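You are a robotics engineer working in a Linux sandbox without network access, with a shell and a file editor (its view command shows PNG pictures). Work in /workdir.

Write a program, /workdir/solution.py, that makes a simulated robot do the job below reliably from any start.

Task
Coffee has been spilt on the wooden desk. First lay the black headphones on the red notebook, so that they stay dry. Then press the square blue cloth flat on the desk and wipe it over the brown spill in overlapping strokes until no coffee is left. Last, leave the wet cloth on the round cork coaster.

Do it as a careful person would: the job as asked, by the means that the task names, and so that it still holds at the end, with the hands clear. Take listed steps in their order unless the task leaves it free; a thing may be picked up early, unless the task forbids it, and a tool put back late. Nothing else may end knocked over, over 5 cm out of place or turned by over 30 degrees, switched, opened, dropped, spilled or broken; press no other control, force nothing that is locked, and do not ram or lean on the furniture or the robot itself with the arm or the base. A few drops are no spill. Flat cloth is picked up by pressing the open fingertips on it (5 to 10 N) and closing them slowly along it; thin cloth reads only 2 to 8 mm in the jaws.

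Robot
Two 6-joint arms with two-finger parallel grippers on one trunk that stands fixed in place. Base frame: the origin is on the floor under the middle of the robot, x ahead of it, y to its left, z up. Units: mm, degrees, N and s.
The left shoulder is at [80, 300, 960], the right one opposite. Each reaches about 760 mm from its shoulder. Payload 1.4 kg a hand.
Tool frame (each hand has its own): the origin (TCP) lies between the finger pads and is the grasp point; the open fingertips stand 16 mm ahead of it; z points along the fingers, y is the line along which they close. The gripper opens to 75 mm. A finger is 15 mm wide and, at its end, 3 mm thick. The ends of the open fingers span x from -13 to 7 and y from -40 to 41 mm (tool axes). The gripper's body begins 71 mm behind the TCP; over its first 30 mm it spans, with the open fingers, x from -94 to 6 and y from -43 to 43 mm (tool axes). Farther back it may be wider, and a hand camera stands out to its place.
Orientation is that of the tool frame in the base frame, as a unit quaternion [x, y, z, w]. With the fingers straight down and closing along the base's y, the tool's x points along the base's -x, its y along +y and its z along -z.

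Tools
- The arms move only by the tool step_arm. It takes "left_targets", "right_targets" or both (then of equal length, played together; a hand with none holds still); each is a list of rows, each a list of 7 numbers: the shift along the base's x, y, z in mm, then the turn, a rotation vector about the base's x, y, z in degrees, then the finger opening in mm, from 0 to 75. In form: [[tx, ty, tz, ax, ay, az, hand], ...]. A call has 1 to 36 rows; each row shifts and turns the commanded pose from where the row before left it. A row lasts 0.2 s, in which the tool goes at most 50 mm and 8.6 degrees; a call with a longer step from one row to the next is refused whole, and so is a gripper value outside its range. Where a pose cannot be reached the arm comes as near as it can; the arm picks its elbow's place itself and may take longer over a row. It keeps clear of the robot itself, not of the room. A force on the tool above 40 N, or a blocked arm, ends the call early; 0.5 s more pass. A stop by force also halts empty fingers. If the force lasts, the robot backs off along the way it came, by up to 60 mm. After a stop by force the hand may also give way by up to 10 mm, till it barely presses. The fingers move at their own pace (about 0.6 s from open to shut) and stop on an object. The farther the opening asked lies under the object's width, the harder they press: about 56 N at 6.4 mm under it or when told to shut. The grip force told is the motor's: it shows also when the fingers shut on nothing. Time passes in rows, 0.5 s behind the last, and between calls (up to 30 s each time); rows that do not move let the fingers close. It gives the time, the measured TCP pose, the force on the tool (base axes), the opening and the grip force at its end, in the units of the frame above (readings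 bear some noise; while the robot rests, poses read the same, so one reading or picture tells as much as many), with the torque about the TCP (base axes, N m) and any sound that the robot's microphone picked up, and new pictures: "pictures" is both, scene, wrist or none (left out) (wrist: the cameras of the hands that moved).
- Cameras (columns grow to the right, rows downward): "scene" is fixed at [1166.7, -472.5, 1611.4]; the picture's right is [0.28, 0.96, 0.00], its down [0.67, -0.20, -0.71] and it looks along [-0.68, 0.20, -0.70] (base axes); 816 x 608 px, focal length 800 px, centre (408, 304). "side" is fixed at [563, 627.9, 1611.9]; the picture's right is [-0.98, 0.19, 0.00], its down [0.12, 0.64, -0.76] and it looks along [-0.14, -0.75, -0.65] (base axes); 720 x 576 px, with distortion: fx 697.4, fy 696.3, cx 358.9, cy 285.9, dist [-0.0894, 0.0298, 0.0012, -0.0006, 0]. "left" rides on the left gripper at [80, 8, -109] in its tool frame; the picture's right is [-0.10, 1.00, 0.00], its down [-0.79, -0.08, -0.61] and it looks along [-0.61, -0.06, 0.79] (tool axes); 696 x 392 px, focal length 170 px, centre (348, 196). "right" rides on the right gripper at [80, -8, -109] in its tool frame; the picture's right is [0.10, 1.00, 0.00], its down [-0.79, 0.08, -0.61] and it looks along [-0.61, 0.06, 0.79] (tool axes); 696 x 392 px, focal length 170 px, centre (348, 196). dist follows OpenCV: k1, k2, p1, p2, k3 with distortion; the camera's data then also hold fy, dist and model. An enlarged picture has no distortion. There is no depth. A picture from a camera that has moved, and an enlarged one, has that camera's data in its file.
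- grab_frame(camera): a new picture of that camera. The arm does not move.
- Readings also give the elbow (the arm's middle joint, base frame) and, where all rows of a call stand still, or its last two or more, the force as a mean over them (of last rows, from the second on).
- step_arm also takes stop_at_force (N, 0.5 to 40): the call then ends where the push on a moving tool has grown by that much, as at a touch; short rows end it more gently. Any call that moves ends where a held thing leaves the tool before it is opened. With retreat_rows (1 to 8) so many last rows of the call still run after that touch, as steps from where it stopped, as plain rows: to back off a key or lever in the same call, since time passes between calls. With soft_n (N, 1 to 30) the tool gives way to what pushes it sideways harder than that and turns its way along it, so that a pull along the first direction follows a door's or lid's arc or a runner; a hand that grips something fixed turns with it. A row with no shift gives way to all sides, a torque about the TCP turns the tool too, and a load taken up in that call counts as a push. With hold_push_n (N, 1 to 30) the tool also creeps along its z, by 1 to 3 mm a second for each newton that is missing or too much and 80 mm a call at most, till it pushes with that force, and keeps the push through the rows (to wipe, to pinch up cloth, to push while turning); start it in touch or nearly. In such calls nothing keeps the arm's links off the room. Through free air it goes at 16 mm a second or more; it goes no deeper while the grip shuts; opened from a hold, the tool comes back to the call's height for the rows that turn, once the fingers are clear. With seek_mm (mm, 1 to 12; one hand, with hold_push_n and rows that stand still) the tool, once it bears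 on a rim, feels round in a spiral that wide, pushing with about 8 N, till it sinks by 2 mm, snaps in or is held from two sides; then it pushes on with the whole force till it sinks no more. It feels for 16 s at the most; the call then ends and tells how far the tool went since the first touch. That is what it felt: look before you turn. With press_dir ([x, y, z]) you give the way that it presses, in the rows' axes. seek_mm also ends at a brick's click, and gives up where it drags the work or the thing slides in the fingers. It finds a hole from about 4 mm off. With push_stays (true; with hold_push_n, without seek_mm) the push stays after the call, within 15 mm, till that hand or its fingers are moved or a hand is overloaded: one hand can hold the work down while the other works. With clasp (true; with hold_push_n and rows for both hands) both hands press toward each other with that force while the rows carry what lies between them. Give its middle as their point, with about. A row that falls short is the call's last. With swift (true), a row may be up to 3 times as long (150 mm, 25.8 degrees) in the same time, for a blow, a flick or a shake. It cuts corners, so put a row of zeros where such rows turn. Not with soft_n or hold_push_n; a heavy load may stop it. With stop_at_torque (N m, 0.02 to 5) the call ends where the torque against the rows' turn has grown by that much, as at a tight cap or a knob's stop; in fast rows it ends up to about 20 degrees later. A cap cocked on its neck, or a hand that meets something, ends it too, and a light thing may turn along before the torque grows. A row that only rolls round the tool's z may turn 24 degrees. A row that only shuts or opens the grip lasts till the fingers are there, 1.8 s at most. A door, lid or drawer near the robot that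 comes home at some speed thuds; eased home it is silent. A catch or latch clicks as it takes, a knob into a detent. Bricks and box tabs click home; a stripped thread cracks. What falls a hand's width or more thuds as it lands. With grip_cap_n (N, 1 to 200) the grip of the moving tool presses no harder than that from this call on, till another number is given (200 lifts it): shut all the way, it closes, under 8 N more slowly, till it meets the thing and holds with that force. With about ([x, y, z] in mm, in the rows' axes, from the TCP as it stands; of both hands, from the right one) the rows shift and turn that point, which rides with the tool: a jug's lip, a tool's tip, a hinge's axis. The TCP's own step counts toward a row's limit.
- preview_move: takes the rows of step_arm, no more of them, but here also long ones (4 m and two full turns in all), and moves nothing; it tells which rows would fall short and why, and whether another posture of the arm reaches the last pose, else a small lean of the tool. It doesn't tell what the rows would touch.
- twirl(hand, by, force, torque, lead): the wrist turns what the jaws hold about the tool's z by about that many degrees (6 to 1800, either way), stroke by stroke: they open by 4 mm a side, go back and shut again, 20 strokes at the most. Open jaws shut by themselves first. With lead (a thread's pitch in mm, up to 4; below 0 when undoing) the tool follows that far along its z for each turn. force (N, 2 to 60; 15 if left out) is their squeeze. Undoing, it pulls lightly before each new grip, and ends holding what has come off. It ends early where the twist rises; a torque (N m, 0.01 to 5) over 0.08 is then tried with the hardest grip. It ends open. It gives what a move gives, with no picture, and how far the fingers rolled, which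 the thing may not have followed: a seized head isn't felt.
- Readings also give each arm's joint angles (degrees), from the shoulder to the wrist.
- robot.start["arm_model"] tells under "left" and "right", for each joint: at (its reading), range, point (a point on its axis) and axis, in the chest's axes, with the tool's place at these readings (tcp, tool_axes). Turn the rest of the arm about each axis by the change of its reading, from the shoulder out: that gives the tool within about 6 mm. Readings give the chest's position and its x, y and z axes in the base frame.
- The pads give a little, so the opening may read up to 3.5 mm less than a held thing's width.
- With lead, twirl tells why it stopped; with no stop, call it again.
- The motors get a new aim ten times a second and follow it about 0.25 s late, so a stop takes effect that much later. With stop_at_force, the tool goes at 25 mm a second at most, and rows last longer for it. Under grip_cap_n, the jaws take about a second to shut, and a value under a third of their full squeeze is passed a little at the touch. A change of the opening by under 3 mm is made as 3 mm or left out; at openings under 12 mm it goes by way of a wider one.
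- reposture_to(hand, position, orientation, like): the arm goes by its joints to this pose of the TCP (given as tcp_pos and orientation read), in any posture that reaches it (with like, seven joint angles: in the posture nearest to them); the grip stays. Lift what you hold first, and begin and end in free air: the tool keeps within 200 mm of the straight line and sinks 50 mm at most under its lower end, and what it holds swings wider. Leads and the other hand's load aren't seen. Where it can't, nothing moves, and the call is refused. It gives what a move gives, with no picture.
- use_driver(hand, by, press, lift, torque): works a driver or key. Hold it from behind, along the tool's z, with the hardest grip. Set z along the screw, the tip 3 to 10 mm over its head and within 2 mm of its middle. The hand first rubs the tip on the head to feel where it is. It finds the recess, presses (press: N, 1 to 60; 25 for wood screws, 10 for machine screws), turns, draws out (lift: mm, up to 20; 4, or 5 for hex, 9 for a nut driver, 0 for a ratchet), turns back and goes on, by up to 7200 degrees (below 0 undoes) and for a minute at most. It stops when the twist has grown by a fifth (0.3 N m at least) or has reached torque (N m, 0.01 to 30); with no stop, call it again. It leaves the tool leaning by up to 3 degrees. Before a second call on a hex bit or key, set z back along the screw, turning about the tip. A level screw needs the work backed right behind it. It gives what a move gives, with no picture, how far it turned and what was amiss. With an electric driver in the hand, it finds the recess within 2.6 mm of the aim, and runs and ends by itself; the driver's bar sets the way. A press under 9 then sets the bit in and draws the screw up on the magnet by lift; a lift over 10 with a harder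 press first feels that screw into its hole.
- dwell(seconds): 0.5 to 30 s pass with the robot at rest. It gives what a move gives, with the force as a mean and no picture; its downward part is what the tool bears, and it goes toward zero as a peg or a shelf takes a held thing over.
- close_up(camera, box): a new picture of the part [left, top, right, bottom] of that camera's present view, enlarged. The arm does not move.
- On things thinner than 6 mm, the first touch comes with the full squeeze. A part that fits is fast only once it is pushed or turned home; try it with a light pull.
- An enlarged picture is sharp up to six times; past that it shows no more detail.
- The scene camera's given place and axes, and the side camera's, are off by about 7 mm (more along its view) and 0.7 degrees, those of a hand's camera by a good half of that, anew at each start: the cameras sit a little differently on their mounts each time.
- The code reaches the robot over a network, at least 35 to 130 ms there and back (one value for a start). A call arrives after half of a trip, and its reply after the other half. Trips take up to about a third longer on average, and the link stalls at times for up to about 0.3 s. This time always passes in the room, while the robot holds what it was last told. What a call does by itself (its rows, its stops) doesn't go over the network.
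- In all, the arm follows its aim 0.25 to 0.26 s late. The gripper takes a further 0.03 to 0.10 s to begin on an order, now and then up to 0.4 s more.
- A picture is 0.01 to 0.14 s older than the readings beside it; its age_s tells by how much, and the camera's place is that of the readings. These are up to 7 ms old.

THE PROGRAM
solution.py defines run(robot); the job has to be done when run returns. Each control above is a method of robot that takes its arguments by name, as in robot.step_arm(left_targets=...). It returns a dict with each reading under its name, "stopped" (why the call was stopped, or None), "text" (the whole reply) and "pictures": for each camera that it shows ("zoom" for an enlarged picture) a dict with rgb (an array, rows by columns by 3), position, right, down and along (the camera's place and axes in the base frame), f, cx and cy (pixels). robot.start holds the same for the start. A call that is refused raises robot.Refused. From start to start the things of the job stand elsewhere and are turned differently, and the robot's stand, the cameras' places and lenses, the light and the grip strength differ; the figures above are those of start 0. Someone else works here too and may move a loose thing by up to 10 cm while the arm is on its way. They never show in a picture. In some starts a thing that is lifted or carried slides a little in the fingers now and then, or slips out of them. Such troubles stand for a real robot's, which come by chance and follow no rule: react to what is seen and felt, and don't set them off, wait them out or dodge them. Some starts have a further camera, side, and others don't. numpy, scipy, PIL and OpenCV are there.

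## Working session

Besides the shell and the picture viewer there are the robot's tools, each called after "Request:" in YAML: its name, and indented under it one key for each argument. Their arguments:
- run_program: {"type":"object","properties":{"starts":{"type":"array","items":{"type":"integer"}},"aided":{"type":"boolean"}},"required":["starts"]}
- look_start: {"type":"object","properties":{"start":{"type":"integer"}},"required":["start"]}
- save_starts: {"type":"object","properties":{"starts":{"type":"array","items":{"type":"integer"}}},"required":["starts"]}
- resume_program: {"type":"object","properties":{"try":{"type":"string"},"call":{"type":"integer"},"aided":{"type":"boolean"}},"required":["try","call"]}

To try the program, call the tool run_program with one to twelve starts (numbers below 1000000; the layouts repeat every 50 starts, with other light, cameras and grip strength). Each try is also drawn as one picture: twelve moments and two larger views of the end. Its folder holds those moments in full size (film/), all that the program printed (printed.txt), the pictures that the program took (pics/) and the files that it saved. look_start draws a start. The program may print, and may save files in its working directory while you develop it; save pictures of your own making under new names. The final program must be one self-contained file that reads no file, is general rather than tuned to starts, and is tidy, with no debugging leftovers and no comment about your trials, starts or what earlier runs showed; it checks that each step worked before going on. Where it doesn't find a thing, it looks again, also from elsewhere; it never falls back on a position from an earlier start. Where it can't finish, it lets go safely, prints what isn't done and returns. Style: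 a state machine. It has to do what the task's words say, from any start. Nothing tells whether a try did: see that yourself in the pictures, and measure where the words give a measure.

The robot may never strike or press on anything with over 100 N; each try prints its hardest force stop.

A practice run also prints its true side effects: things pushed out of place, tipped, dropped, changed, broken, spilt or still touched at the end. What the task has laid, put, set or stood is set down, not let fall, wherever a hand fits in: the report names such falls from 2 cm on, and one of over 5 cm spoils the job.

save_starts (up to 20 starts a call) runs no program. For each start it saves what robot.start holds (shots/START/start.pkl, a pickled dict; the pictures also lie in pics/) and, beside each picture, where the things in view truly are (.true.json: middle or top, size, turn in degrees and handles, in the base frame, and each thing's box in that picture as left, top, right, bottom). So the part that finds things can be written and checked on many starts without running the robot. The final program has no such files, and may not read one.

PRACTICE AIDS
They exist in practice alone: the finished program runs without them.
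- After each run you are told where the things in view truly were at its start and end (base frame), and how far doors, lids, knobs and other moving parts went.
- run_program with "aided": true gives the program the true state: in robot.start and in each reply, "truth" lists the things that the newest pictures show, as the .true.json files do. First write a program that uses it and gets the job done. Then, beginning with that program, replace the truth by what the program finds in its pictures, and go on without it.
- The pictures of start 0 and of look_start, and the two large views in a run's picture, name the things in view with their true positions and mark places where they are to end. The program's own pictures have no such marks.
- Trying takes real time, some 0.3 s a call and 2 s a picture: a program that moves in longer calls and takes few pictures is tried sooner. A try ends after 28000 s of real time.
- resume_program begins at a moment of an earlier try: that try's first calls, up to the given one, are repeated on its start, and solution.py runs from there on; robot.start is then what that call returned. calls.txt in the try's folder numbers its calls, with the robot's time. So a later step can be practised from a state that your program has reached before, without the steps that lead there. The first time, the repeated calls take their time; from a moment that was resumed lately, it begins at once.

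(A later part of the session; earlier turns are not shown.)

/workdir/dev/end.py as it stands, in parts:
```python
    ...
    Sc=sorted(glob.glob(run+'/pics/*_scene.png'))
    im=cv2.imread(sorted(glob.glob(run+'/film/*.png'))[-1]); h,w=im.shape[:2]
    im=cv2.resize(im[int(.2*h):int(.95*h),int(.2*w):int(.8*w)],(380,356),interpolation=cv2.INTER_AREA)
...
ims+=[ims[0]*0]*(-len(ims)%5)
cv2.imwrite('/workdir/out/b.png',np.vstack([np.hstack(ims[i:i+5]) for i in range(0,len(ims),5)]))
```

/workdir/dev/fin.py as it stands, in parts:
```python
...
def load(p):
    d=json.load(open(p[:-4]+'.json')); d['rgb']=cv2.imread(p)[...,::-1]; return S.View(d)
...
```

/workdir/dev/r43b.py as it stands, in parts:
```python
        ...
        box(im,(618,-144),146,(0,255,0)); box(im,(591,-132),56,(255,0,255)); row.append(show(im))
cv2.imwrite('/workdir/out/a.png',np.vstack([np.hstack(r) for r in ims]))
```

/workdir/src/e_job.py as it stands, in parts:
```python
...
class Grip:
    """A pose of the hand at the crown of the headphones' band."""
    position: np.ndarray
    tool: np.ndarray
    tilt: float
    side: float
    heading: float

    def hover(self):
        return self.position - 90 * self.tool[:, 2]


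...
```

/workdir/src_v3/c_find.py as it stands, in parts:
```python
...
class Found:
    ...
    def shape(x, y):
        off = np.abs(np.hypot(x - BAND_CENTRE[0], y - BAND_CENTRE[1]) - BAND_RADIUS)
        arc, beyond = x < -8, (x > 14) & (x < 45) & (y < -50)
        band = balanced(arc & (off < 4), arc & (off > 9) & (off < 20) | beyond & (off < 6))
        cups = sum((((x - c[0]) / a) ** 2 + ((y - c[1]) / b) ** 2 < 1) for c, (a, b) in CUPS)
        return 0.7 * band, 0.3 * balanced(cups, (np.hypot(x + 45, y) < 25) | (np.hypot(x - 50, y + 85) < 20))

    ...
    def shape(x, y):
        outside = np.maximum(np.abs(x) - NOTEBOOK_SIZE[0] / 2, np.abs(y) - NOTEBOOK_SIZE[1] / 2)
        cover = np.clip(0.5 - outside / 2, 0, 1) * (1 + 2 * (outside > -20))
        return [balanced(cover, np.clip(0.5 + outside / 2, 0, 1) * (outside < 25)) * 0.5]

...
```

Request:
run_program:
  starts: [185,1103,1209,1314,1419,1524,1628,1732,1837,1941,2046,2150]

```text
start 185: the program ran to its end; ended at 162 s after 87 calls; force stops 0; side effects: none; picture: runs/026_start185/film.png
truly, at the start (base frame, mm): headphones middle [771.0, -345.0, 862.0], turned -90.0 degrees; notebook middle [723.0, -127.0, 826.0], turned 95.0 degrees; cleaning cloth middle [473.0, 198.0, 821.0], its own corners [[363.0, 298.0, 821.0], [376.0, 91.0, 821.0], [575.0, 101.0, 821.0], [562.0, 308.0, 822.0]], 100% lying open; coaster middle [376.0, -297.0, 823.0], turned -112.0 degrees; memory card middle [635.0, 120.0, 825.0], turned -82.0 degrees; memory card middle [635.0, 160.0, 825.0], turned -89.0 degrees; card tray middle [635.0, 160.0, 825.0], turned -90.0 degrees; memory card middle [635.0, 200.0, 825.0], turned -96.0 degrees; foam windscreen middle [532.0, -685.0, 1249.0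], turned -162.0 degrees; microphone middle [568.0, -686.0, 1200.0], turned to 0.0 degrees (shut 0.0, open 25.0); usb stick middle [631.0, 270.0, 824.0], turned -90.0 degrees
truly, at the end (base frame, mm): headphones middle [728.0, -139.0, 875.0], turned -108.0 degrees; notebook middle [723.0, -127.0, 826.0], turned 95.0 degrees; cleaning cloth middle [367.0, -303.0, 835.0], its own corners [[377.0, -253.0, 827.0], [315.0, -382.0, 792.0], [359.0, -301.0, 827.0], [425.0, -255.0, 821.0]], 37% lying open; coaster middle [376.0, -297.0, 823.0], turned -112.0 degrees
truly, parts that move: microphone turns from 0 (shut) to 25 (open) degrees: 0 at the start, 0 to 0 on the way, 0 at the end; ctrl key slides from 0 (shut) to 2 (open) mm: -0 at the start, -0 to -0 on the way, -0 at the end; fn key slides from 0 (shut) to 2 (open) mm: -0 at the start, -0 to -0 on the way, -0 at the end; alt key slides from 0 (shut) to 2 (open) mm: -0 at the start, -0 to -0 on the way, -0 at the end; shift key slides from 0 (shut) to 2 (open) mm: -0 at the start, -0 to -0 on the way, -0 at the end; microphone yoke turns from 0 (shut) to 35 (open) degrees: 0 at the start, 0 to 0 on the way, 0 at the end; letter z key slides from 0 (shut) to 2 (open) mm: -0 at the start, -0 to -0 on the way, -0 at the end; caps key slides from 0 (shut) to 2 (open) mm: -0 at the start, -0 to -0 on the way, -0 at the end
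The job is done.

start 1103: the program ran to its end; ended at 170 s after 91 calls; force stops 0; side effects: none; picture: runs/026_start1103/film.png
truly, at the start (base frame, mm): headphones middle [721.0, -395.0, 862.0], turned -90.0 degrees; notebook middle [686.0, -125.0, 826.0], turned 85.0 degrees; cleaning cloth middle [423.0, 148.0, 821.0], its own corners [[313.0, 248.0, 821.0], [326.0, 41.0, 821.0], [525.0, 51.0, 821.0], [512.0, 258.0, 822.0]], 100% lying open; coaster middle [449.0, -310.0, 823.0], turned 99.0 degrees; memory card middle [585.0, 70.0, 825.0], turned -82.0 degrees; memory card middle [585.0, 110.0, 825.0], turned -89.0 degrees; card tray middle [585.0, 110.0, 825.0], turned -90.0 degrees; memory card middle [585.0, 150.0, 825.0], turned -96.0 degrees; usb stick middle [581.0, 220.0, 824.0], turned -90.0 degrees; foam windscreen middle [482.0, -735.0, 1249.0], turned -162.0 degrees; microphone middle [518.0, -736.0, 1200.0], turned to 0.0 degrees (shut 0.0, open 25.0); usb stick middle [586.0, 265.0, 824.0], turned -78.0 degrees
truly, at the end (base frame, mm): headphones middle [688.0, -121.0, 875.0], turned -109.0 degrees; notebook middle [686.0, -125.0, 826.0], turned 85.0 degrees; cleaning cloth middle [454.0, -318.0, 839.0], its own corners [[502.0, -288.0, 821.0], [395.0, -322.0, 821.0], [418.0, -326.0, 827.0], [454.0, -331.0, 829.0]], 25% lying open; coaster middle [449.0, -310.0, 823.0], turned 100.0 degrees
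truly, parts that move: microphone turns from 0 (shut) to 25 (open) degrees: 0 at the start, 0 to 0 on the way, 0 at the end; ctrl key slides from 0 (shut) to 2 (open) mm: -0 at the start, -0 to -0 on the way, -0 at the end; fn key slides from 0 (shut) to 2 (open) mm: -0 at the start, -0 to -0 on the way, -0 at the end; alt key slides from 0 (shut) to 2 (open) mm: -0 at the start, -0 to -0 on the way, -0 at the end; shift key slides from 0 (shut) to 2 (open) mm: -0 at the start, -0 to -0 on the way, -0 at the end; letter z key slides from 0 (shut) to 2 (open) mm: -0 at the start, -0 to -0 on the way, -0 at the end; caps key slides from 0 (shut) to 2 (open) mm: -0 at the start, -0 to -0 on the way, -0 at the end; letter x key slides from 0 (shut) to 2 (open) mm: -0 at the start, -0 to -0 on the way, -0 at the end
The job is done.

start 1209: the program ran to its end; ended at 162 s after 88 calls; force stops 0; side effects: none; picture: runs/026_start1209/film.png
truly, at the start (base frame, mm): headphones middle [621.0, -395.0, 862.0], turned -90.0 degrees; notebook middle [620.0, -150.0, 826.0], turned 0.0 degrees; cleaning cloth middle [323.0, 148.0, 821.0], its own corners [[213.0, 248.0, 821.0], [226.0, 41.0, 821.0], [425.0, 52.0, 821.0], [412.0, 258.0, 822.0]], 100% lying open; coaster middle [380.0, -502.0, 823.0], turned -25.0 degrees; usb stick middle [485.0, 265.0, 824.0], turned -78.0 degrees; usb stick middle [481.0, 220.0, 824.0], turned -90.0 degrees; memory card middle [485.0, 150.0, 825.0], turned -96.0 degrees; memory card middle [485.0, 110.0, 825.0], turned -89.0 degrees; card tray middle [485.0, 110.0, 825.0], turned -90.0 degrees; pen middle [555.0, 200.0, 825.0], turned -83.0 degrees; spare windscreen middle [605.0, 310.0, 868.0], turned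 -90.0 degrees; memory card middle [485.0, 70.0, 825.0], turned -82.0 degrees; rechargeable cell middle [625.0, 242.0, 831.0], turned -90.0 degrees; rechargeable cell middle [625.0, 212.0, 831.0], turned -90.0 degrees; rechargeable cell middle [625.0, 182.0, 831.0], turned -90.0 degrees; cell tray middle [625.0, 195.0, 827.0], turned -90.0 degrees
truly, at the end (base frame, mm): headphones middle [636.0, -131.0, 875.0], turned -100.0 degrees; notebook middle [620.0, -150.0, 826.0], turned 0.0 degrees; cleaning cloth middle [375.0, -498.0, 838.0], its own corners [[345.0, -498.0, 828.0], [350.0, -454.0, 826.0], [385.0, -520.0, 832.0], [426.0, -491.0, 828.0]], 27% lying open; coaster middle [380.0, -502.0, 823.0], turned -25.0 degrees; microphone middle [418.0, -736.0, 1200.0], turned to 0.0 degrees (shut 0.0, open 25.0); foam windscreen middle [382.0, -735.0, 1249.0], turned -162.0 degrees; usb stick middle [485.0, 265.0, 824.0], turned -78.0 degrees; ctrl key middle [554.0, -605.0, 826.0], slid to -0.0 (shut 0.0, open 2.0); fn key middle [554.0, -626.0, 826.0], slid to -0.0 (shut 0.0, open 2.0); alt key middle [554.0, -648.0, 826.0], slid to -0.0 (shut 0.0, open 2.0); usb stick middle [481.0, 220.0, 824.0], turned -90.0 degrees; shift key middle [573.0, -614.0, 827.0], slid to -0.0 (shut 0.0, open 2.0); letter z key middle [573.0, -645.0, 827.0], slid to -0.0 (shut 0.0, open 2.0)
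truly, parts that move: microphone turns from 0 (shut) to 25 (open) degrees: 0 at the start, 0 to 0 on the way, 0 at the end; ctrl key slides from 0 (shut) to 2 (open) mm: -0 at the start, -0 to -0 on the way, -0 at the end; fn key slides from 0 (shut) to 2 (open) mm: -0 at the start, -0 to -0 on the way, -0 at the end; alt key slides from 0 (shut) to 2 (open) mm: -0 at the start, -0 to -0 on the way, -0 at the end; shift key slides from 0 (shut) to 2 (open) mm: -0 at the start, -0 to -0 on the way, -0 at the end; letter z key slides from 0 (shut) to 2 (open) mm: -0 at the start, -0 to -0 on the way, -0 at the end; caps key slides from 0 (shut) to 2 (open) mm: -0 at the start, -0 to -0 on the way, -0 at the end; letter a key slides from 0 (shut) to 2 (open) mm: -0 at the start, -0 to -0 on the way, -0 at the end
The job is done.

start 1314: the program ran to its end; ended at 168 s after 87 calls; force stops 0; side effects: none; picture: runs/026_start1314/film.png
truly, at the start (base frame, mm): headphones middle [671.0, -395.0, 862.0], turned -90.0 degrees; notebook middle [645.0, -109.0, 826.0], turned -89.0 degrees; cleaning cloth middle [373.0, 148.0, 821.0], its own corners [[263.0, 248.0, 821.0], [276.0, 41.0, 821.0], [475.0, 51.0, 821.0], [462.0, 258.0, 822.0]], 100% lying open; coaster middle [299.0, -512.0, 823.0], turned -110.0 degrees; usb stick middle [536.0, 265.0, 824.0], turned -78.0 degrees; usb stick middle [531.0, 220.0, 824.0], turned -90.0 degrees; memory card middle [535.0, 150.0, 825.0], turned -96.0 degrees; memory card middle [535.0, 110.0, 825.0], turned -89.0 degrees; card tray middle [535.0, 110.0, 825.0], turned -90.0 degrees; pen middle [605.0, 200.0, 825.0], turned -83.0 degrees; spare windscreen middle [655.0, 310.0, 868.0], turned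 -90.0 degrees; memory card middle [535.0, 70.0, 825.0], turned -82.0 degrees; rechargeable cell middle [675.0, 242.0, 831.0], turned -90.0 degrees; rechargeable cell middle [675.0, 212.0, 831.0], turned -90.0 degrees; rechargeable cell middle [675.0, 182.0, 831.0], turned -90.0 degrees; cell tray middle [675.0, 195.0, 827.0], turned -90.0 degrees
truly, at the end (base frame, mm): headphones middle [652.0, -124.0, 875.0], turned -110.0 degrees; notebook middle [645.0, -109.0, 826.0], turned -89.0 degrees; cleaning cloth middle [301.0, -502.0, 837.0], its own corners [[402.0, -499.0, 821.0], [301.0, -456.0, 824.0], [249.0, -493.0, 821.0], [282.0, -547.0, 827.0]], 31% lying open; coaster middle [299.0, -512.0, 823.0], turned -110.0 degrees; microphone middle [468.0, -736.0, 1200.0], turned to 0.0 degrees (shut 0.0, open 25.0); foam windscreen middle [432.0, -735.0, 1249.0], turned -162.0 degrees; usb stick middle [536.0, 265.0, 824.0], turned -78.0 degrees
truly, parts that move: microphone turns from 0 (shut) to 25 (open) degrees: 0 at the start, 0 to 0 on the way, 0 at the end; ctrl key slides from 0 (shut) to 2 (open) mm: -0 at the start, -0 to -0 on the way, -0 at the end; fn key slides from 0 (shut) to 2 (open) mm: -0 at the start, -0 to -0 on the way, -0 at the end; shift key slides from 0 (shut) to 2 (open) mm: -0 at the start, -0 to -0 on the way, -0 at the end; alt key slides from 0 (shut) to 2 (open) mm: -0 at the start, -0 to -0 on the way, -0 at the end; caps key slides from 0 (shut) to 2 (open) mm: -0 at the start, -0 to -0 on the way, -0 at the end; letter z key slides from 0 (shut) to 2 (open) mm: -0 at the start, -0 to -0 on the way, -0 at the end; letter a key slides from 0 (shut) to 2 (open) mm: -0 at the start, -0 to -0 on the way, -0 at the end
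The job is done.

start 1419: the program ran to its end; ended at 173 s after 94 calls; force stops 0; side effects: none; picture: runs/026_start1419/film.png
truly, at the start (base frame, mm): headphones middle [671.0, -395.0, 862.0], turned -90.0 degrees; notebook middle [646.0, -154.0, 826.0], turned 172.0 degrees; cleaning cloth middle [373.0, 148.0, 821.0], its own corners [[263.0, 248.0, 821.0], [276.0, 41.0, 821.0], [475.0, 52.0, 821.0], [462.0, 258.0, 822.0]], 100% lying open; coaster middle [298.0, -474.0, 823.0], turned -15.0 degrees; usb stick middle [535.0, 265.0, 824.0], turned -78.0 degrees; usb stick middle [531.0, 220.0, 824.0], turned -90.0 degrees; memory card middle [535.0, 150.0, 825.0], turned -96.0 degrees; memory card middle [535.0, 110.0, 825.0], turned -89.0 degrees; card tray middle [535.0, 110.0, 825.0], turned -90.0 degrees; pen middle [605.0, 200.0, 825.0], turned -83.0 degrees; memory card middle [535.0, 70.0, 825.0], turned -82.0 degrees; spare windscreen middle [655.0, 310.0, 868.0], turned -90.0 degrees; rechargeable cell middle [675.0, 242.0, 831.0], turned -90.0 degrees; rechargeable cell middle [675.0, 212.0, 831.0], turned -90.0 degrees; rechargeable cell middle [675.0, 182.0, 831.0], turned -90.0 degrees; cell tray middle [675.0, 195.0, 827.0], turned -90.0 degrees
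truly, at the end (base frame, mm): headphones middle [644.0, -162.0, 875.0], turned -60.0 degrees; notebook middle [647.0, -154.0, 826.0], turned 172.0 degrees; cleaning cloth middle [282.0, -481.0, 837.0], its own corners [[325.0, -522.0, 831.0], [281.0, -410.0, 821.0], [269.0, -510.0, 827.0], [241.0, -485.0, 822.0]], 26% lying open; coaster middle [298.0, -474.0, 823.0], turned -15.0 degrees; microphone middle [468.0, -736.0, 1200.0], turned to 0.0 degrees (shut 0.0, open 25.0); foam windscreen middle [432.0, -735.0, 1249.0], turned -162.0 degrees
truly, parts that move: microphone turns from 0 (shut) to 25 (open) degrees: 0 at the start, 0 to 0 on the way, 0 at the end; ctrl key slides from 0 (shut) to 2 (open) mm: -0 at the start, -0 to -0 on the way, -0 at the end; fn key slides from 0 (shut) to 2 (open) mm: -0 at the start, -0 to -0 on the way, -0 at the end; shift key slides from 0 (shut) to 2 (open) mm: -0 at the start, -0 to -0 on the way, -0 at the end; alt key slides from 0 (shut) to 2 (open) mm: -0 at the start, -0 to -0 on the way, -0 at the end; caps key slides from 0 (shut) to 2 (open) mm: -0 at the start, -0 to -0 on the way, -0 at the end; letter z key slides from 0 (shut) to 2 (open) mm: -0 at the start, -0 to -0 on the way, -0 at the end; letter a key slides from 0 (shut) to 2 (open) mm: -0 at the start, -0 to -0 on the way, -0 at the end
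The job is done.

start 1524: the program ran to its end; ended at 175 s after 103 calls; force stops 0; side effects: notebook was pushed out of place; picture: runs/026_start1524/film.png
truly, at the start (base frame, mm): headphones middle [671.0, -445.0, 862.0], turned -90.0 degrees; notebook middle [600.0, -215.0, 826.0], turned -76.0 degrees; cleaning cloth middle [373.0, 98.0, 821.0], its own corners [[263.0, 198.0, 821.0], [276.0, -9.0, 821.0], [475.0, 1.0, 821.0], [462.0, 208.0, 822.0]], 100% lying open; coaster middle [373.0, -355.0, 823.0], turned 172.0 degrees; usb stick middle [536.0, 215.0, 824.0], turned -78.0 degrees; usb stick middle [531.0, 170.0, 824.0], turned -90.0 degrees; memory card middle [535.0, 100.0, 825.0], turned -96.0 degrees; spare windscreen middle [655.0, 260.0, 868.0], turned -90.0 degrees; memory card middle [535.0, 60.0, 825.0], turned -89.0 degrees; pen middle [605.0, 150.0, 825.0], turned -83.0 degrees; card tray middle [535.0, 60.0, 825.0], turned -90.0 degrees; memory card middle [535.0, 20.0, 825.0], turned -82.0 degrees; rechargeable cell middle [675.0, 192.0, 831.0], turned -90.0 degrees; microphone middle [468.0, -786.0, 1200.0], turned to 0.0 degrees (shut 0.0, open 25.0); foam windscreen middle [432.0, -785.0, 1249.0], turned -162.0 degrees; rechargeable cell middle [675.0, 162.0, 831.0], turned -90.0 degrees
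truly, at the end (base frame, mm): headphones middle [576.0, -52.0, 875.0], turned -113.0 degrees; notebook middle [566.0, -51.0, 826.0], turned -86.0 degrees; cleaning cloth middle [365.0, -350.0, 839.0], its own corners [[383.0, -356.0, 830.0], [291.0, -340.0, 822.0], [353.0, -338.0, 827.0], [428.0, -343.0, 822.0]], 25% lying open; coaster middle [373.0, -355.0, 823.0], turned 172.0 degrees
truly, parts that move: microphone turns from 0 (shut) to 25 (open) degrees: 0 at the start, 0 to 0 on the way, 0 at the end; ctrl key slides from 0 (shut) to 2 (open) mm: -0 at the start, -0 to -0 on the way, -0 at the end; fn key slides from 0 (shut) to 2 (open) mm: -0 at the start, -0 to -0 on the way, -0 at the end; shift key slides from 0 (shut) to 2 (open) mm: -0 at the start, -0 to -0 on the way, -0 at the end; alt key slides from 0 (shut) to 2 (open) mm: -0 at the start, -0 to -0 on the way, -0 at the end; caps key slides from 0 (shut) to 2 (open) mm: -0 at the start, -0 to -0 on the way, -0 at the end; letter z key slides from 0 (shut) to 2 (open) mm: -0 at the start, -0 to -0 on the way, -0 at the end; tab key slides from 0 (shut) to 2 (open) mm: -0 at the start, -0 to -0 on the way, -0 at the end
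The job is done.

start 1628: the program ran to its end; ended at 167 s after 98 calls; force stops 0; side effects: none; picture: runs/026_start1628/film.png
truly, at the start (base frame, mm): headphones middle [671.0, -445.0, 862.0], turned -90.0 degrees; notebook middle [600.0, -182.0, 826.0], turned -178.0 degrees; cleaning cloth middle [373.0, 98.0, 821.0], its own corners [[263.0, 198.0, 821.0], [276.0, -9.0, 821.0], [475.0, 1.0, 821.0], [462.0, 208.0, 822.0]], 100% lying open; coaster middle [357.0, -319.0, 823.0], turned -35.0 degrees; usb stick middle [536.0, 215.0, 824.0], turned -78.0 degrees; usb stick middle [531.0, 170.0, 824.0], turned -90.0 degrees; memory card middle [535.0, 100.0, 825.0], turned -96.0 degrees; spare windscreen middle [655.0, 260.0, 868.0], turned -90.0 degrees; memory card middle [535.0, 60.0, 825.0], turned -89.0 degrees; card tray middle [535.0, 60.0, 825.0], turned -90.0 degrees; pen middle [605.0, 150.0, 825.0], turned -83.0 degrees; memory card middle [535.0, 20.0, 825.0], turned -82.0 degrees; rechargeable cell middle [675.0, 192.0, 831.0], turned -90.0 degrees; rechargeable cell middle [675.0, 162.0, 831.0], turned -90.0 degrees; cell tray middle [675.0, 145.0, 827.0], turned -90.0 degrees; rechargeable cell middle [675.0, 132.0, 831.0], turned -90.0 degrees
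truly, at the end (base frame, mm): headphones middle [606.0, -177.0, 875.0], turned -116.0 degrees; notebook middle [600.0, -182.0, 826.0], turned -178.0 degrees; cleaning cloth middle [362.0, -321.0, 838.0], its own corners [[397.0, -325.0, 827.0], [268.0, -368.0, 821.0], [334.0, -360.0, 827.0], [417.0, -323.0, 821.0]], 25% lying open; coaster middle [357.0, -319.0, 823.0], turned -35.0 degrees
truly, parts that move: ctrl key slides from 0 (shut) to 2 (open) mm: -0 at the start, -0 to -0 on the way, -0 at the end; fn key slides from 0 (shut) to 2 (open) mm: -0 at the start, -0 to -0 on the way, -0 at the end; shift key slides from 0 (shut) to 2 (open) mm: -0 at the start, -0 to -0 on the way, -0 at the end; alt key slides from 0 (shut) to 2 (open) mm: -0 at the start, -0 to -0 on the way, -0 at the end; caps key slides from 0 (shut) to 2 (open) mm: -0 at the start, -0 to -0 on the way, -0 at the end; letter z key slides from 0 (shut) to 2 (open) mm: -0 at the start, -0 to -0 on the way, -0 at the end; tab key slides from 0 (shut) to 2 (open) mm: -0 at the start, -0 to -0 on the way, -0 at the end; letter a key slides from 0 (shut) to 2 (open) mm: -0 at the start, -0 to -0 on the way, -0 at the end
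The job is done.

start 1732: the program ran to its end; ended at 166 s after 91 calls; force stops 0; side effects: none; picture: runs/026_start1732/film.png
truly, at the start (base frame, mm): headphones middle [721.0, -395.0, 862.0], turned -90.0 degrees; notebook middle [679.0, -163.0, 826.0], turned 80.0 degrees; cleaning cloth middle [423.0, 148.0, 821.0], its own corners [[313.0, 248.0, 821.0], [326.0, 41.0, 821.0], [525.0, 51.0, 821.0], [512.0, 258.0, 822.0]], 100% lying open; coaster middle [339.0, -360.0, 823.0], turned 31.0 degrees; memory card middle [585.0, 70.0, 825.0], turned -82.0 degrees; memory card middle [585.0, 110.0, 825.0], turned -89.0 degrees; card tray middle [585.0, 110.0, 825.0], turned -90.0 degrees; memory card middle [585.0, 150.0, 825.0], turned -96.0 degrees; usb stick middle [581.0, 220.0, 824.0], turned -90.0 degrees; foam windscreen middle [482.0, -735.0, 1249.0], turned -162.0 degrees; microphone middle [518.0, -736.0, 1200.0], turned to 0.0 degrees (shut 0.0, open 25.0); usb stick middle [586.0, 265.0, 824.0], turned -78.0 degrees
truly, at the end (base frame, mm): headphones middle [676.0, -152.0, 875.0], turned -61.0 degrees; notebook middle [679.0, -163.0, 826.0], turned 80.0 degrees; cleaning cloth middle [336.0, -358.0, 838.0], its own corners [[385.0, -297.0, 821.0], [345.0, -346.0, 827.0], [298.0, -368.0, 827.0], [346.0, -362.0, 827.0]], 26% lying open; coaster middle [339.0, -360.0, 823.0], turned 31.0 degrees
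truly, parts that move: microphone turns from 0 (shut) to 25 (open) degrees: 0 at the start, 0 to 0 on the way, 0 at the end; ctrl key slides from 0 (shut) to 2 (open) mm: -0 at the start, -0 to -0 on the way, -0 at the end; fn key slides from 0 (shut) to 2 (open) mm: -0 at the start, -0 to -0 on the way, -0 at the end; shift key slides from 0 (shut) to 2 (open) mm: -0 at the start, -0 to -0 on the way, -0 at the end; alt key slides from 0 (shut) to 2 (open) mm: -0 at the start, -0 to -0 on the way, -0 at the end; caps key slides from 0 (shut) to 2 (open) mm: -0 at the start, -0 to -0 on the way, -0 at the end; letter z key slides from 0 (shut) to 2 (open) mm: -0 at the start, -0 to -0 on the way, -0 at the end; letter x key slides from 0 (shut) to 2 (open) mm: -0 at the start, -0 to -0 on the way, -0 at the end
The job is done.

start 1837: the program ran to its end; ended at 169 s after 86 calls; force stops 0; side effects: none; picture: runs/026_start1837/film.png
truly, at the start (base frame, mm): headphones middle [621.0, -445.0, 862.0], turned -90.0 degrees; notebook middle [604.0, -210.0, 826.0], turned -36.0 degrees; cleaning cloth middle [323.0, 98.0, 821.0], its own corners [[213.0, 198.0, 821.0], [226.0, -9.0, 821.0], [425.0, 2.0, 821.0], [412.0, 208.0, 822.0]], 100% lying open; coaster middle [332.0, -518.0, 823.0], turned -140.0 degrees; usb stick middle [485.0, 215.0, 824.0], turned -78.0 degrees; usb stick middle [481.0, 170.0, 824.0], turned -90.0 degrees; memory card middle [485.0, 100.0, 825.0], turned -96.0 degrees; spare windscreen middle [605.0, 260.0, 868.0], turned -90.0 degrees; pen middle [555.0, 150.0, 825.0], turned -83.0 degrees; memory card middle [485.0, 60.0, 825.0], turned -89.0 degrees; card tray middle [485.0, 60.0, 825.0], turned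 -90.0 degrees; memory card middle [485.0, 20.0, 825.0], turned -82.0 degrees; rechargeable cell middle [625.0, 192.0, 831.0], turned -90.0 degrees; rechargeable cell middle [625.0, 162.0, 831.0], turned -90.0 degrees; cell tray middle [625.0, 145.0, 827.0], turned -90.0 degrees; rechargeable cell middle [625.0, 132.0, 831.0], turned -90.0 degrees
truly, at the end (base frame, mm): headphones middle [606.0, -204.0, 875.0], turned -102.0 degrees; notebook middle [604.0, -210.0, 826.0], turned -36.0 degrees; cleaning cloth middle [334.0, -512.0, 837.0], its own corners [[441.0, -510.0, 823.0], [303.0, -469.0, 829.0], [285.0, -552.0, 824.0], [333.0, -559.0, 829.0]], 30% lying open; coaster middle [332.0, -518.0, 823.0], turned -140.0 degrees; microphone middle [418.0, -786.0, 1200.0], turned to 0.0 degrees (shut 0.0, open 25.0); foam windscreen middle [382.0, -785.0, 1249.0], turned -162.0 degrees; ctrl key middle [554.0, -655.0, 826.0], slid to -0.0 (shut 0.0, open 2.0); usb stick middle [485.0, 215.0, 824.0], turned -78.0 degrees; fn key middle [554.0, -676.0, 826.0], slid to -0.0 (shut 0.0, open 2.0)
truly, parts that move: microphone turns from 0 (shut) to 25 (open) degrees: 0 at the start, 0 to 0 on the way, 0 at the end; ctrl key slides from 0 (shut) to 2 (open) mm: -0 at the start, -0 to -0 on the way, -0 at the end; fn key slides from 0 (shut) to 2 (open) mm: -0 at the start, -0 to -0 on the way, -0 at the end; shift key slides from 0 (shut) to 2 (open) mm: -0 at the start, -0 to -0 on the way, -0 at the end; caps key slides from 0 (shut) to 2 (open) mm: -0 at the start, -0 to -0 on the way, -0 at the end; alt key slides from 0 (shut) to 2 (open) mm: -0 at the start, -0 to -0 on the way, -0 at the end; letter z key slides from 0 (shut) to 2 (open) mm: -0 at the start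, -0 to -0 on the way, -0 at the end; tab key slides from 0 (shut) to 2 (open) mm: -0 at the start, -0 to -0 on the way, -0 at the end
The job is done.

start 1941: the program ran to its end; ended at 168 s after 89 calls; force stops 0; side effects: none; picture: runs/026_start1941/film.png
truly, at the start (base frame, mm): headphones middle [671.0, -395.0, 862.0], turned -90.0 degrees; notebook middle [609.0, -120.0, 826.0], turned -76.0 degrees; cleaning cloth middle [373.0, 148.0, 821.0], its own corners [[263.0, 248.0, 821.0], [276.0, 41.0, 821.0], [475.0, 51.0, 821.0], [462.0, 258.0, 822.0]], 100% lying open; coaster middle [471.0, -421.0, 823.0], turned 153.0 degrees; usb stick middle [536.0, 265.0, 824.0], turned -78.0 degrees; usb stick middle [531.0, 220.0, 824.0], turned -90.0 degrees; memory card middle [535.0, 150.0, 825.0], turned -96.0 degrees; memory card middle [535.0, 110.0, 825.0], turned -89.0 degrees; card tray middle [535.0, 110.0, 825.0], turned -90.0 degrees; pen middle [605.0, 200.0, 825.0], turned -83.0 degrees; memory card middle [535.0, 70.0, 825.0], turned -82.0 degrees; spare windscreen middle [655.0, 310.0, 868.0], turned -90.0 degrees; rechargeable cell middle [675.0, 242.0, 831.0], turned -90.0 degrees; rechargeable cell middle [675.0, 212.0, 831.0], turned -90.0 degrees; rechargeable cell middle [675.0, 182.0, 831.0], turned -90.0 degrees; cell tray middle [675.0, 195.0, 827.0], turned -90.0 degrees
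truly, at the end (base frame, mm): headphones middle [608.0, -114.0, 875.0], turned -100.0 degrees; notebook middle [609.0, -120.0, 826.0], turned -76.0 degrees; cleaning cloth middle [477.0, -424.0, 837.0], its own corners [[527.0, -364.0, 822.0], [456.0, -357.0, 821.0], [432.0, -450.0, 827.0], [551.0, -465.0, 823.0]], 28% lying open; coaster middle [472.0, -421.0, 823.0], turned 153.0 degrees; microphone middle [468.0, -736.0, 1200.0], turned to 0.0 degrees (shut 0.0, open 25.0); foam windscreen middle [432.0, -735.0, 1249.0], turned -162.0 degrees
truly, parts that move: microphone turns from 0 (shut) to 25 (open) degrees: 0 at the start, 0 to 0 on the way, 0 at the end; ctrl key slides from 0 (shut) to 2 (open) mm: -0 at the start, -0 to -0 on the way, -0 at the end; fn key slides from 0 (shut) to 2 (open) mm: -0 at the start, -0 to -0 on the way, -0 at the end; shift key slides from 0 (shut) to 2 (open) mm: -0 at the start, -0 to -0 on the way, -0 at the end; alt key slides from 0 (shut) to 2 (open) mm: -0 at the start, -0 to -0 on the way, -0 at the end; caps key slides from 0 (shut) to 2 (open) mm: -0 at the start, -0 to -0 on the way, -0 at the end; letter z key slides from 0 (shut) to 2 (open) mm: -0 at the start, -0 to -0 on the way, -0 at the end; letter a key slides from 0 (shut) to 2 (open) mm: -0 at the start, -0 to -0 on the way, -0 at the end
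The job is done.

start 2046: the program ran to its end; ended at 169 s after 88 calls; force stops 0; side effects: none; picture: runs/026_start2046/film.png
truly, at the start (base frame, mm): headphones middle [671.0, -445.0, 862.0], turned -90.0 degrees; notebook middle [634.0, -169.0, 826.0], turned -109.0 degrees; cleaning cloth middle [373.0, 98.0, 821.0], its own corners [[263.0, 198.0, 821.0], [276.0, -9.0, 821.0], [475.0, 1.0, 821.0], [462.0, 208.0, 822.0]], 100% lying open; coaster middle [417.0, -421.0, 823.0], turned 156.0 degrees; usb stick middle [536.0, 215.0, 824.0], turned -78.0 degrees; usb stick middle [531.0, 170.0, 824.0], turned -90.0 degrees; memory card middle [535.0, 100.0, 825.0], turned -96.0 degrees; spare windscreen middle [655.0, 260.0, 868.0], turned -90.0 degrees; memory card middle [535.0, 60.0, 825.0], turned -89.0 degrees; card tray middle [535.0, 60.0, 825.0], turned -90.0 degrees; pen middle [605.0, 150.0, 825.0], turned -83.0 degrees; memory card middle [535.0, 20.0, 825.0], turned -82.0 degrees; rechargeable cell middle [675.0, 192.0, 831.0], turned -90.0 degrees; microphone middle [468.0, -786.0, 1200.0], turned to 0.0 degrees (shut 0.0, open 25.0); foam windscreen middle [432.0, -785.0, 1249.0], turned -162.0 degrees; rechargeable cell middle [675.0, 162.0, 831.0], turned -90.0 degrees
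truly, at the end (base frame, mm): headphones middle [634.0, -180.0, 875.0], turned -115.0 degrees; notebook middle [634.0, -169.0, 826.0], turned -109.0 degrees; cleaning cloth middle [419.0, -431.0, 842.0], its own corners [[438.0, -461.0, 830.0], [338.0, -424.0, 821.0], [404.0, -454.0, 827.0], [470.0, -457.0, 821.0]], 27% lying open; coaster middle [417.0, -421.0, 823.0], turned 156.0 degrees
truly, parts that move: microphone turns from 0 (shut) to 25 (open) degrees: 0 at the start, 0 to 0 on the way, 0 at the end; ctrl key slides from 0 (shut) to 2 (open) mm: -0 at the start, -0 to -0 on the way, -0 at the end; fn key slides from 0 (shut) to 2 (open) mm: -0 at the start, -0 to -0 on the way, -0 at the end; shift key slides from 0 (shut) to 2 (open) mm: -0 at the start, -0 to -0 on the way, -0 at the end; alt key slides from 0 (shut) to 2 (open) mm: -0 at the start, -0 to -0 on the way, -0 at the end; caps key slides from 0 (shut) to 2 (open) mm: -0 at the start, -0 to -0 on the way, -0 at the end; letter z key slides from 0 (shut) to 2 (open) mm: -0 at the start, -0 to -0 on the way, -0 at the end; tab key slides from 0 (shut) to 2 (open) mm: -0 at the start, -0 to -0 on the way, -0 at the end
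The job is done.

start 2150: the program ran to its end; ended at 193 s after 107 calls; force stops 0; side effects: none; picture: runs/026_start2150/film.png
truly, at the start (base frame, mm): headphones middle [721.0, -445.0, 862.0], turned -90.0 degrees; notebook middle [651.0, -230.0, 826.0], turned 101.0 degrees; cleaning cloth middle [423.0, 98.0, 821.0], its own corners [[313.0, 198.0, 821.0], [326.0, -9.0, 821.0], [525.0, 1.0, 821.0], [512.0, 208.0, 822.0]], 100% lying open; coaster middle [505.0, -412.0, 823.0], turned -52.0 degrees; usb stick middle [586.0, 215.0, 824.0], turned -78.0 degrees; usb stick middle [581.0, 170.0, 824.0], turned -90.0 degrees; memory card middle [585.0, 100.0, 825.0], turned -96.0 degrees; memory card middle [585.0, 60.0, 825.0], turned -89.0 degrees; card tray middle [585.0, 60.0, 825.0], turned -90.0 degrees; pen middle [655.0, 150.0, 825.0], turned -83.0 degrees; spare windscreen middle [705.0, 260.0, 868.0], turned -90.0 degrees; memory card middle [585.0, 20.0, 825.0], turned -82.0 degrees
truly, at the end (base frame, mm): headphones middle [657.0, -236.0, 875.0], turned -110.0 degrees; notebook middle [651.0, -230.0, 826.0], turned 101.0 degrees; cleaning cloth middle [491.0, -415.0, 836.0], its own corners [[432.0, -462.0, 822.0], [482.0, -456.0, 830.0], [491.0, -405.0, 827.0], [529.0, -409.0, 827.0]], 25% lying open; coaster middle [503.0, -411.0, 823.0], turned -51.0 degrees
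truly, parts that move: microphone turns from 0 (shut) to 25 (open) degrees: 0 at the start, 0 to 0 on the way, 0 at the end; ctrl key slides from 0 (shut) to 2 (open) mm: -0 at the start, -0 to -0 on the way, -0 at the end; fn key slides from 0 (shut) to 2 (open) mm: -0 at the start, -0 to -0 on the way, -0 at the end; shift key slides from 0 (shut) to 2 (open) mm: -0 at the start, -0 to -0 on the way, -0 at the end; alt key slides from 0 (shut) to 2 (open) mm: -0 at the start, -0 to -0 on the way, -0 at the end; caps key slides from 0 (shut) to 2 (open) mm: -0 at the start, -0 to -0 on the way, -0 at the end; tab key slides from 0 (shut) to 2 (open) mm: -0 at the start, -0 to -0 on the way, -0 at the end; tick key slides from 0 (shut) to 2 (open) mm: -0 at the start, -0 to -0 on the way, -0 at the end
The job is done.
```

View /workdir/runs/026_start1524/film.png

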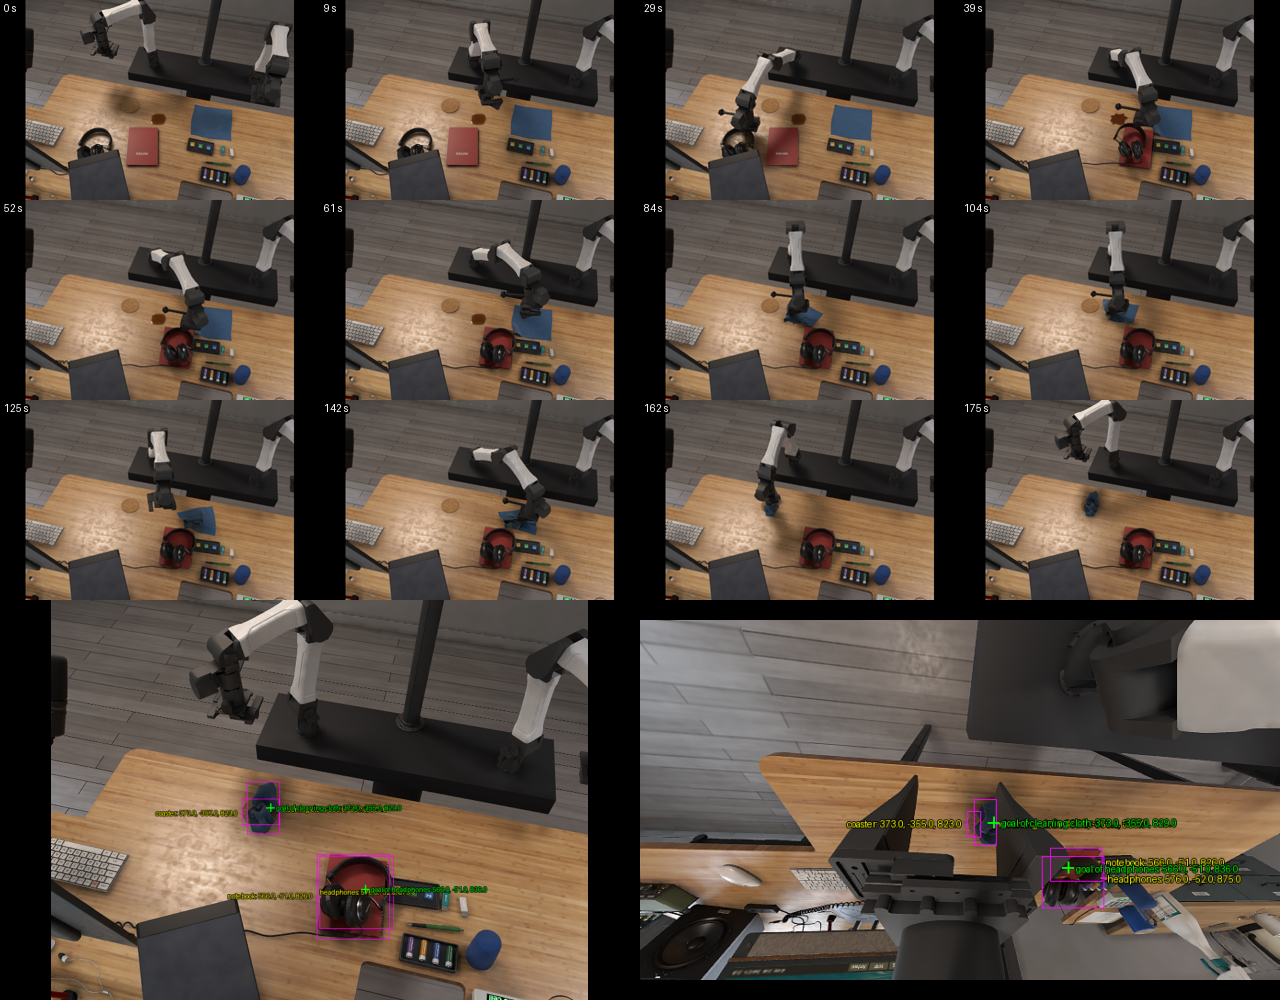

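```bash
cd /workdir; cut -c1-260 runs/026_start1524/calls.txt | head -120; ls runs/026_start1524/pics | grep png | tr '\n' ' '; cat runs/026_start1524/printed.txt
```

```text
1 0.8 s step_arm
2 2.7 s step_arm
3 3.7 s step_arm
4 3.8 s grab_frame
5 5.5 s step_arm
6 5.6 s grab_frame
7 9.2 s step_arm
8 9.3 s grab_frame
9 9.4 s grab_frame
10 12.7 s step_arm
11 15.2 s step_arm
12 16.0 s step_arm
13 16.7 s step_arm
14 17.8 s step_arm
15 17.8 s grab_frame
16 20.0 s step_arm
17 20.7 s step_arm
18 20.8 s grab_frame
19 23.6 s step_arm
20 24.6 s step_arm
21 25.5 s step_arm
22 29.3 s step_arm
23 31.1 s step_arm
24 34.9 s step_arm
25 35.6 s step_arm
26 35.7 s grab_frame
27 35.9 s grab_frame
28 38.8 s step_arm
29 38.8 s grab_frame
30 39.0 s grab_frame
31 40.6 s step_arm
32 40.6 s grab_frame
33 40.9 s grab_frame
34 42.7 s step_arm
35 43.8 s step_arm
36 45.0 s step_arm
37 46.1 s step_arm
38 49.1 s step_arm
39 50.0 s step_arm
40 51.0 s step_arm
41 52.0 s step_arm
42 54.0 s step_arm
43 55.8 s step_arm
44 57.7 s step_arm
45 57.8 s grab_frame
46 57.9 s grab_frame
47 60.5 s step_arm
48 61.2 s step_arm
49 61.3 s grab_frame
50 61.4 s grab_frame
51 62.8 s step_arm
52 62.9 s grab_frame
53 65.0 s step_arm
54 67.4 s step_arm
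55 76.1 s step_arm
56 80.1 s step_arm
57 80.2 s grab_frame
58 84.2 s step_arm
59 87.6 s step_arm
60 90.9 s step_arm
61 94.3 s step_arm
62 97.5 s step_arm
63 101.0 s step_arm
64 104.4 s step_arm
65 107.7 s step_arm
66 111.1 s step_arm
67 117.0 s step_arm
68 118.2 s step_arm
69 120.0 s step_arm
70 122.3 s step_arm
71 124.9 s step_arm
72 124.9 s grab_frame
73 125.1 s grab_frame
74 127.8 s step_arm
75 127.9 s grab_frame
76 128.0 s grab_frame
77 129.6 s step_arm
78 129.7 s grab_frame
79 131.3 s step_arm
80 133.1 s step_arm
81 142.0 s step_arm
82 144.6 s step_arm
83 145.8 s step_arm
84 149.3 s step_arm
85 149.4 s grab_frame
86 149.6 s grab_frame
87 152.9 s step_arm
88 152.9 s grab_frame
89 153.2 s grab_frame
90 156.3 s step_arm
91 158.2 s step_arm
92 160.4 s step_arm
93 162.3 s step_arm
94 164.1 s step_arm
95 165.1 s step_arm
96 166.8 s step_arm
97 168.6 s step_arm
98 168.6 s grab_frame
99 168.8 s grab_frame
100 171.3 s step_arm
101 171.4 s grab_frame
102 171.6 s grab_frame
103 175.4 s step_arm
000_left.png 000_right.png 000_scene.png 000_side.png 004_scene.png 006_right.png 009_scene.png 010_right.png 017_right.png 021_right.png 031_right.png 032_scene.png 034_right.png 035_scene.png 037_right.png 038_scene.png 053_right.png 054_scene.png 057_right.png 058_scene.png 060_right.png 067_right.png 089_right.png 090_scene.png 092_right.png 093_scene.png 095_right.png 103_right.png 104_scene.png 106_right.png 107_scene.png 117_right.png 118_scene.png 120_right.png 121_scene.png The job is done.
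```

```bash
cd /workdir; p=runs/026_start1524/pics; python - <<'E'
import cv2,numpy as np,glob,json
p='/workdir/runs/026_start1524/'
ims=[]
for f in ['pics/009_scene.png',sorted(glob.glob(p+'film/*.png'))[2][len(p):],'pics/032_scene.png','pics/035_scene.png','pics/038_scene.png','pics/054_scene.png']:
    im=cv2.imread(p+f); h,w=im.shape[:2]; print(f,im.shape)
    im=cv2.resize(im[int(.42*h):int(.95*h),int(.12*w):int(.72*w)],(660,435),interpolation=cv2.INTER_CUBIC)
    im=(255*(im/255.)**.7).astype('u1'); cv2.putText(im,f,(3,16),0,.55,(0,255,255),2); ims.append(im)
cv2.imwrite('/workdir/out/a.png',np.vstack([np.hstack(ims[:3]),np.hstack(ims[3:])]))
ims=[]
for f in ['010','017','021','031','034','037']:
    im=cv2.imread(p+f'pics/{f}_right.png'); im=(255*(im/255.)**.7).astype('u1'); cv2.putText(im,f,(3,16),0,.55,(0,255,255),2); ims.append(im)
    print(f,json.load(open(p+f'pics/{f}_right.json'))['position'])
cv2.imwrite('/workdir/out/b.png',np.vstack([np.hstack(ims[:2]),np.hstack(ims[2:4]),np.hstack(ims[4:])]))
E
ls runs/026_start1524 runs/026_start1524/film
```

```text
pics/009_scene.png (608, 816, 3)
film/02_29s.png (400, 640, 3)
pics/032_scene.png (608, 816, 3)
pics/035_scene.png (608, 816, 3)
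pics/038_scene.png (608, 816, 3)
pics/054_scene.png (608, 816, 3)
010 [354.1, -30.0, 1100.9]
017 [523.5, -492.6, 1045.1]
021 [564.7, -528.4, 1004.9]
031 [504.0, -302.5, 988.8]
034 [474.0, -162.6, 989.0]
037 [458.5, -125.4, 986.1]
runs/026_start1524:
calls.txt
film
film.png
pics
printed.txt
solution.py

runs/026_start1524/film:
00_0s.png
01_9s.png
02_29s.png
03_39s.png
04_52s.png
05_61s.png
06_84s.png
07_104s.png
08_125s.png
09_142s.png
10_162s.png
11_175s.png
```

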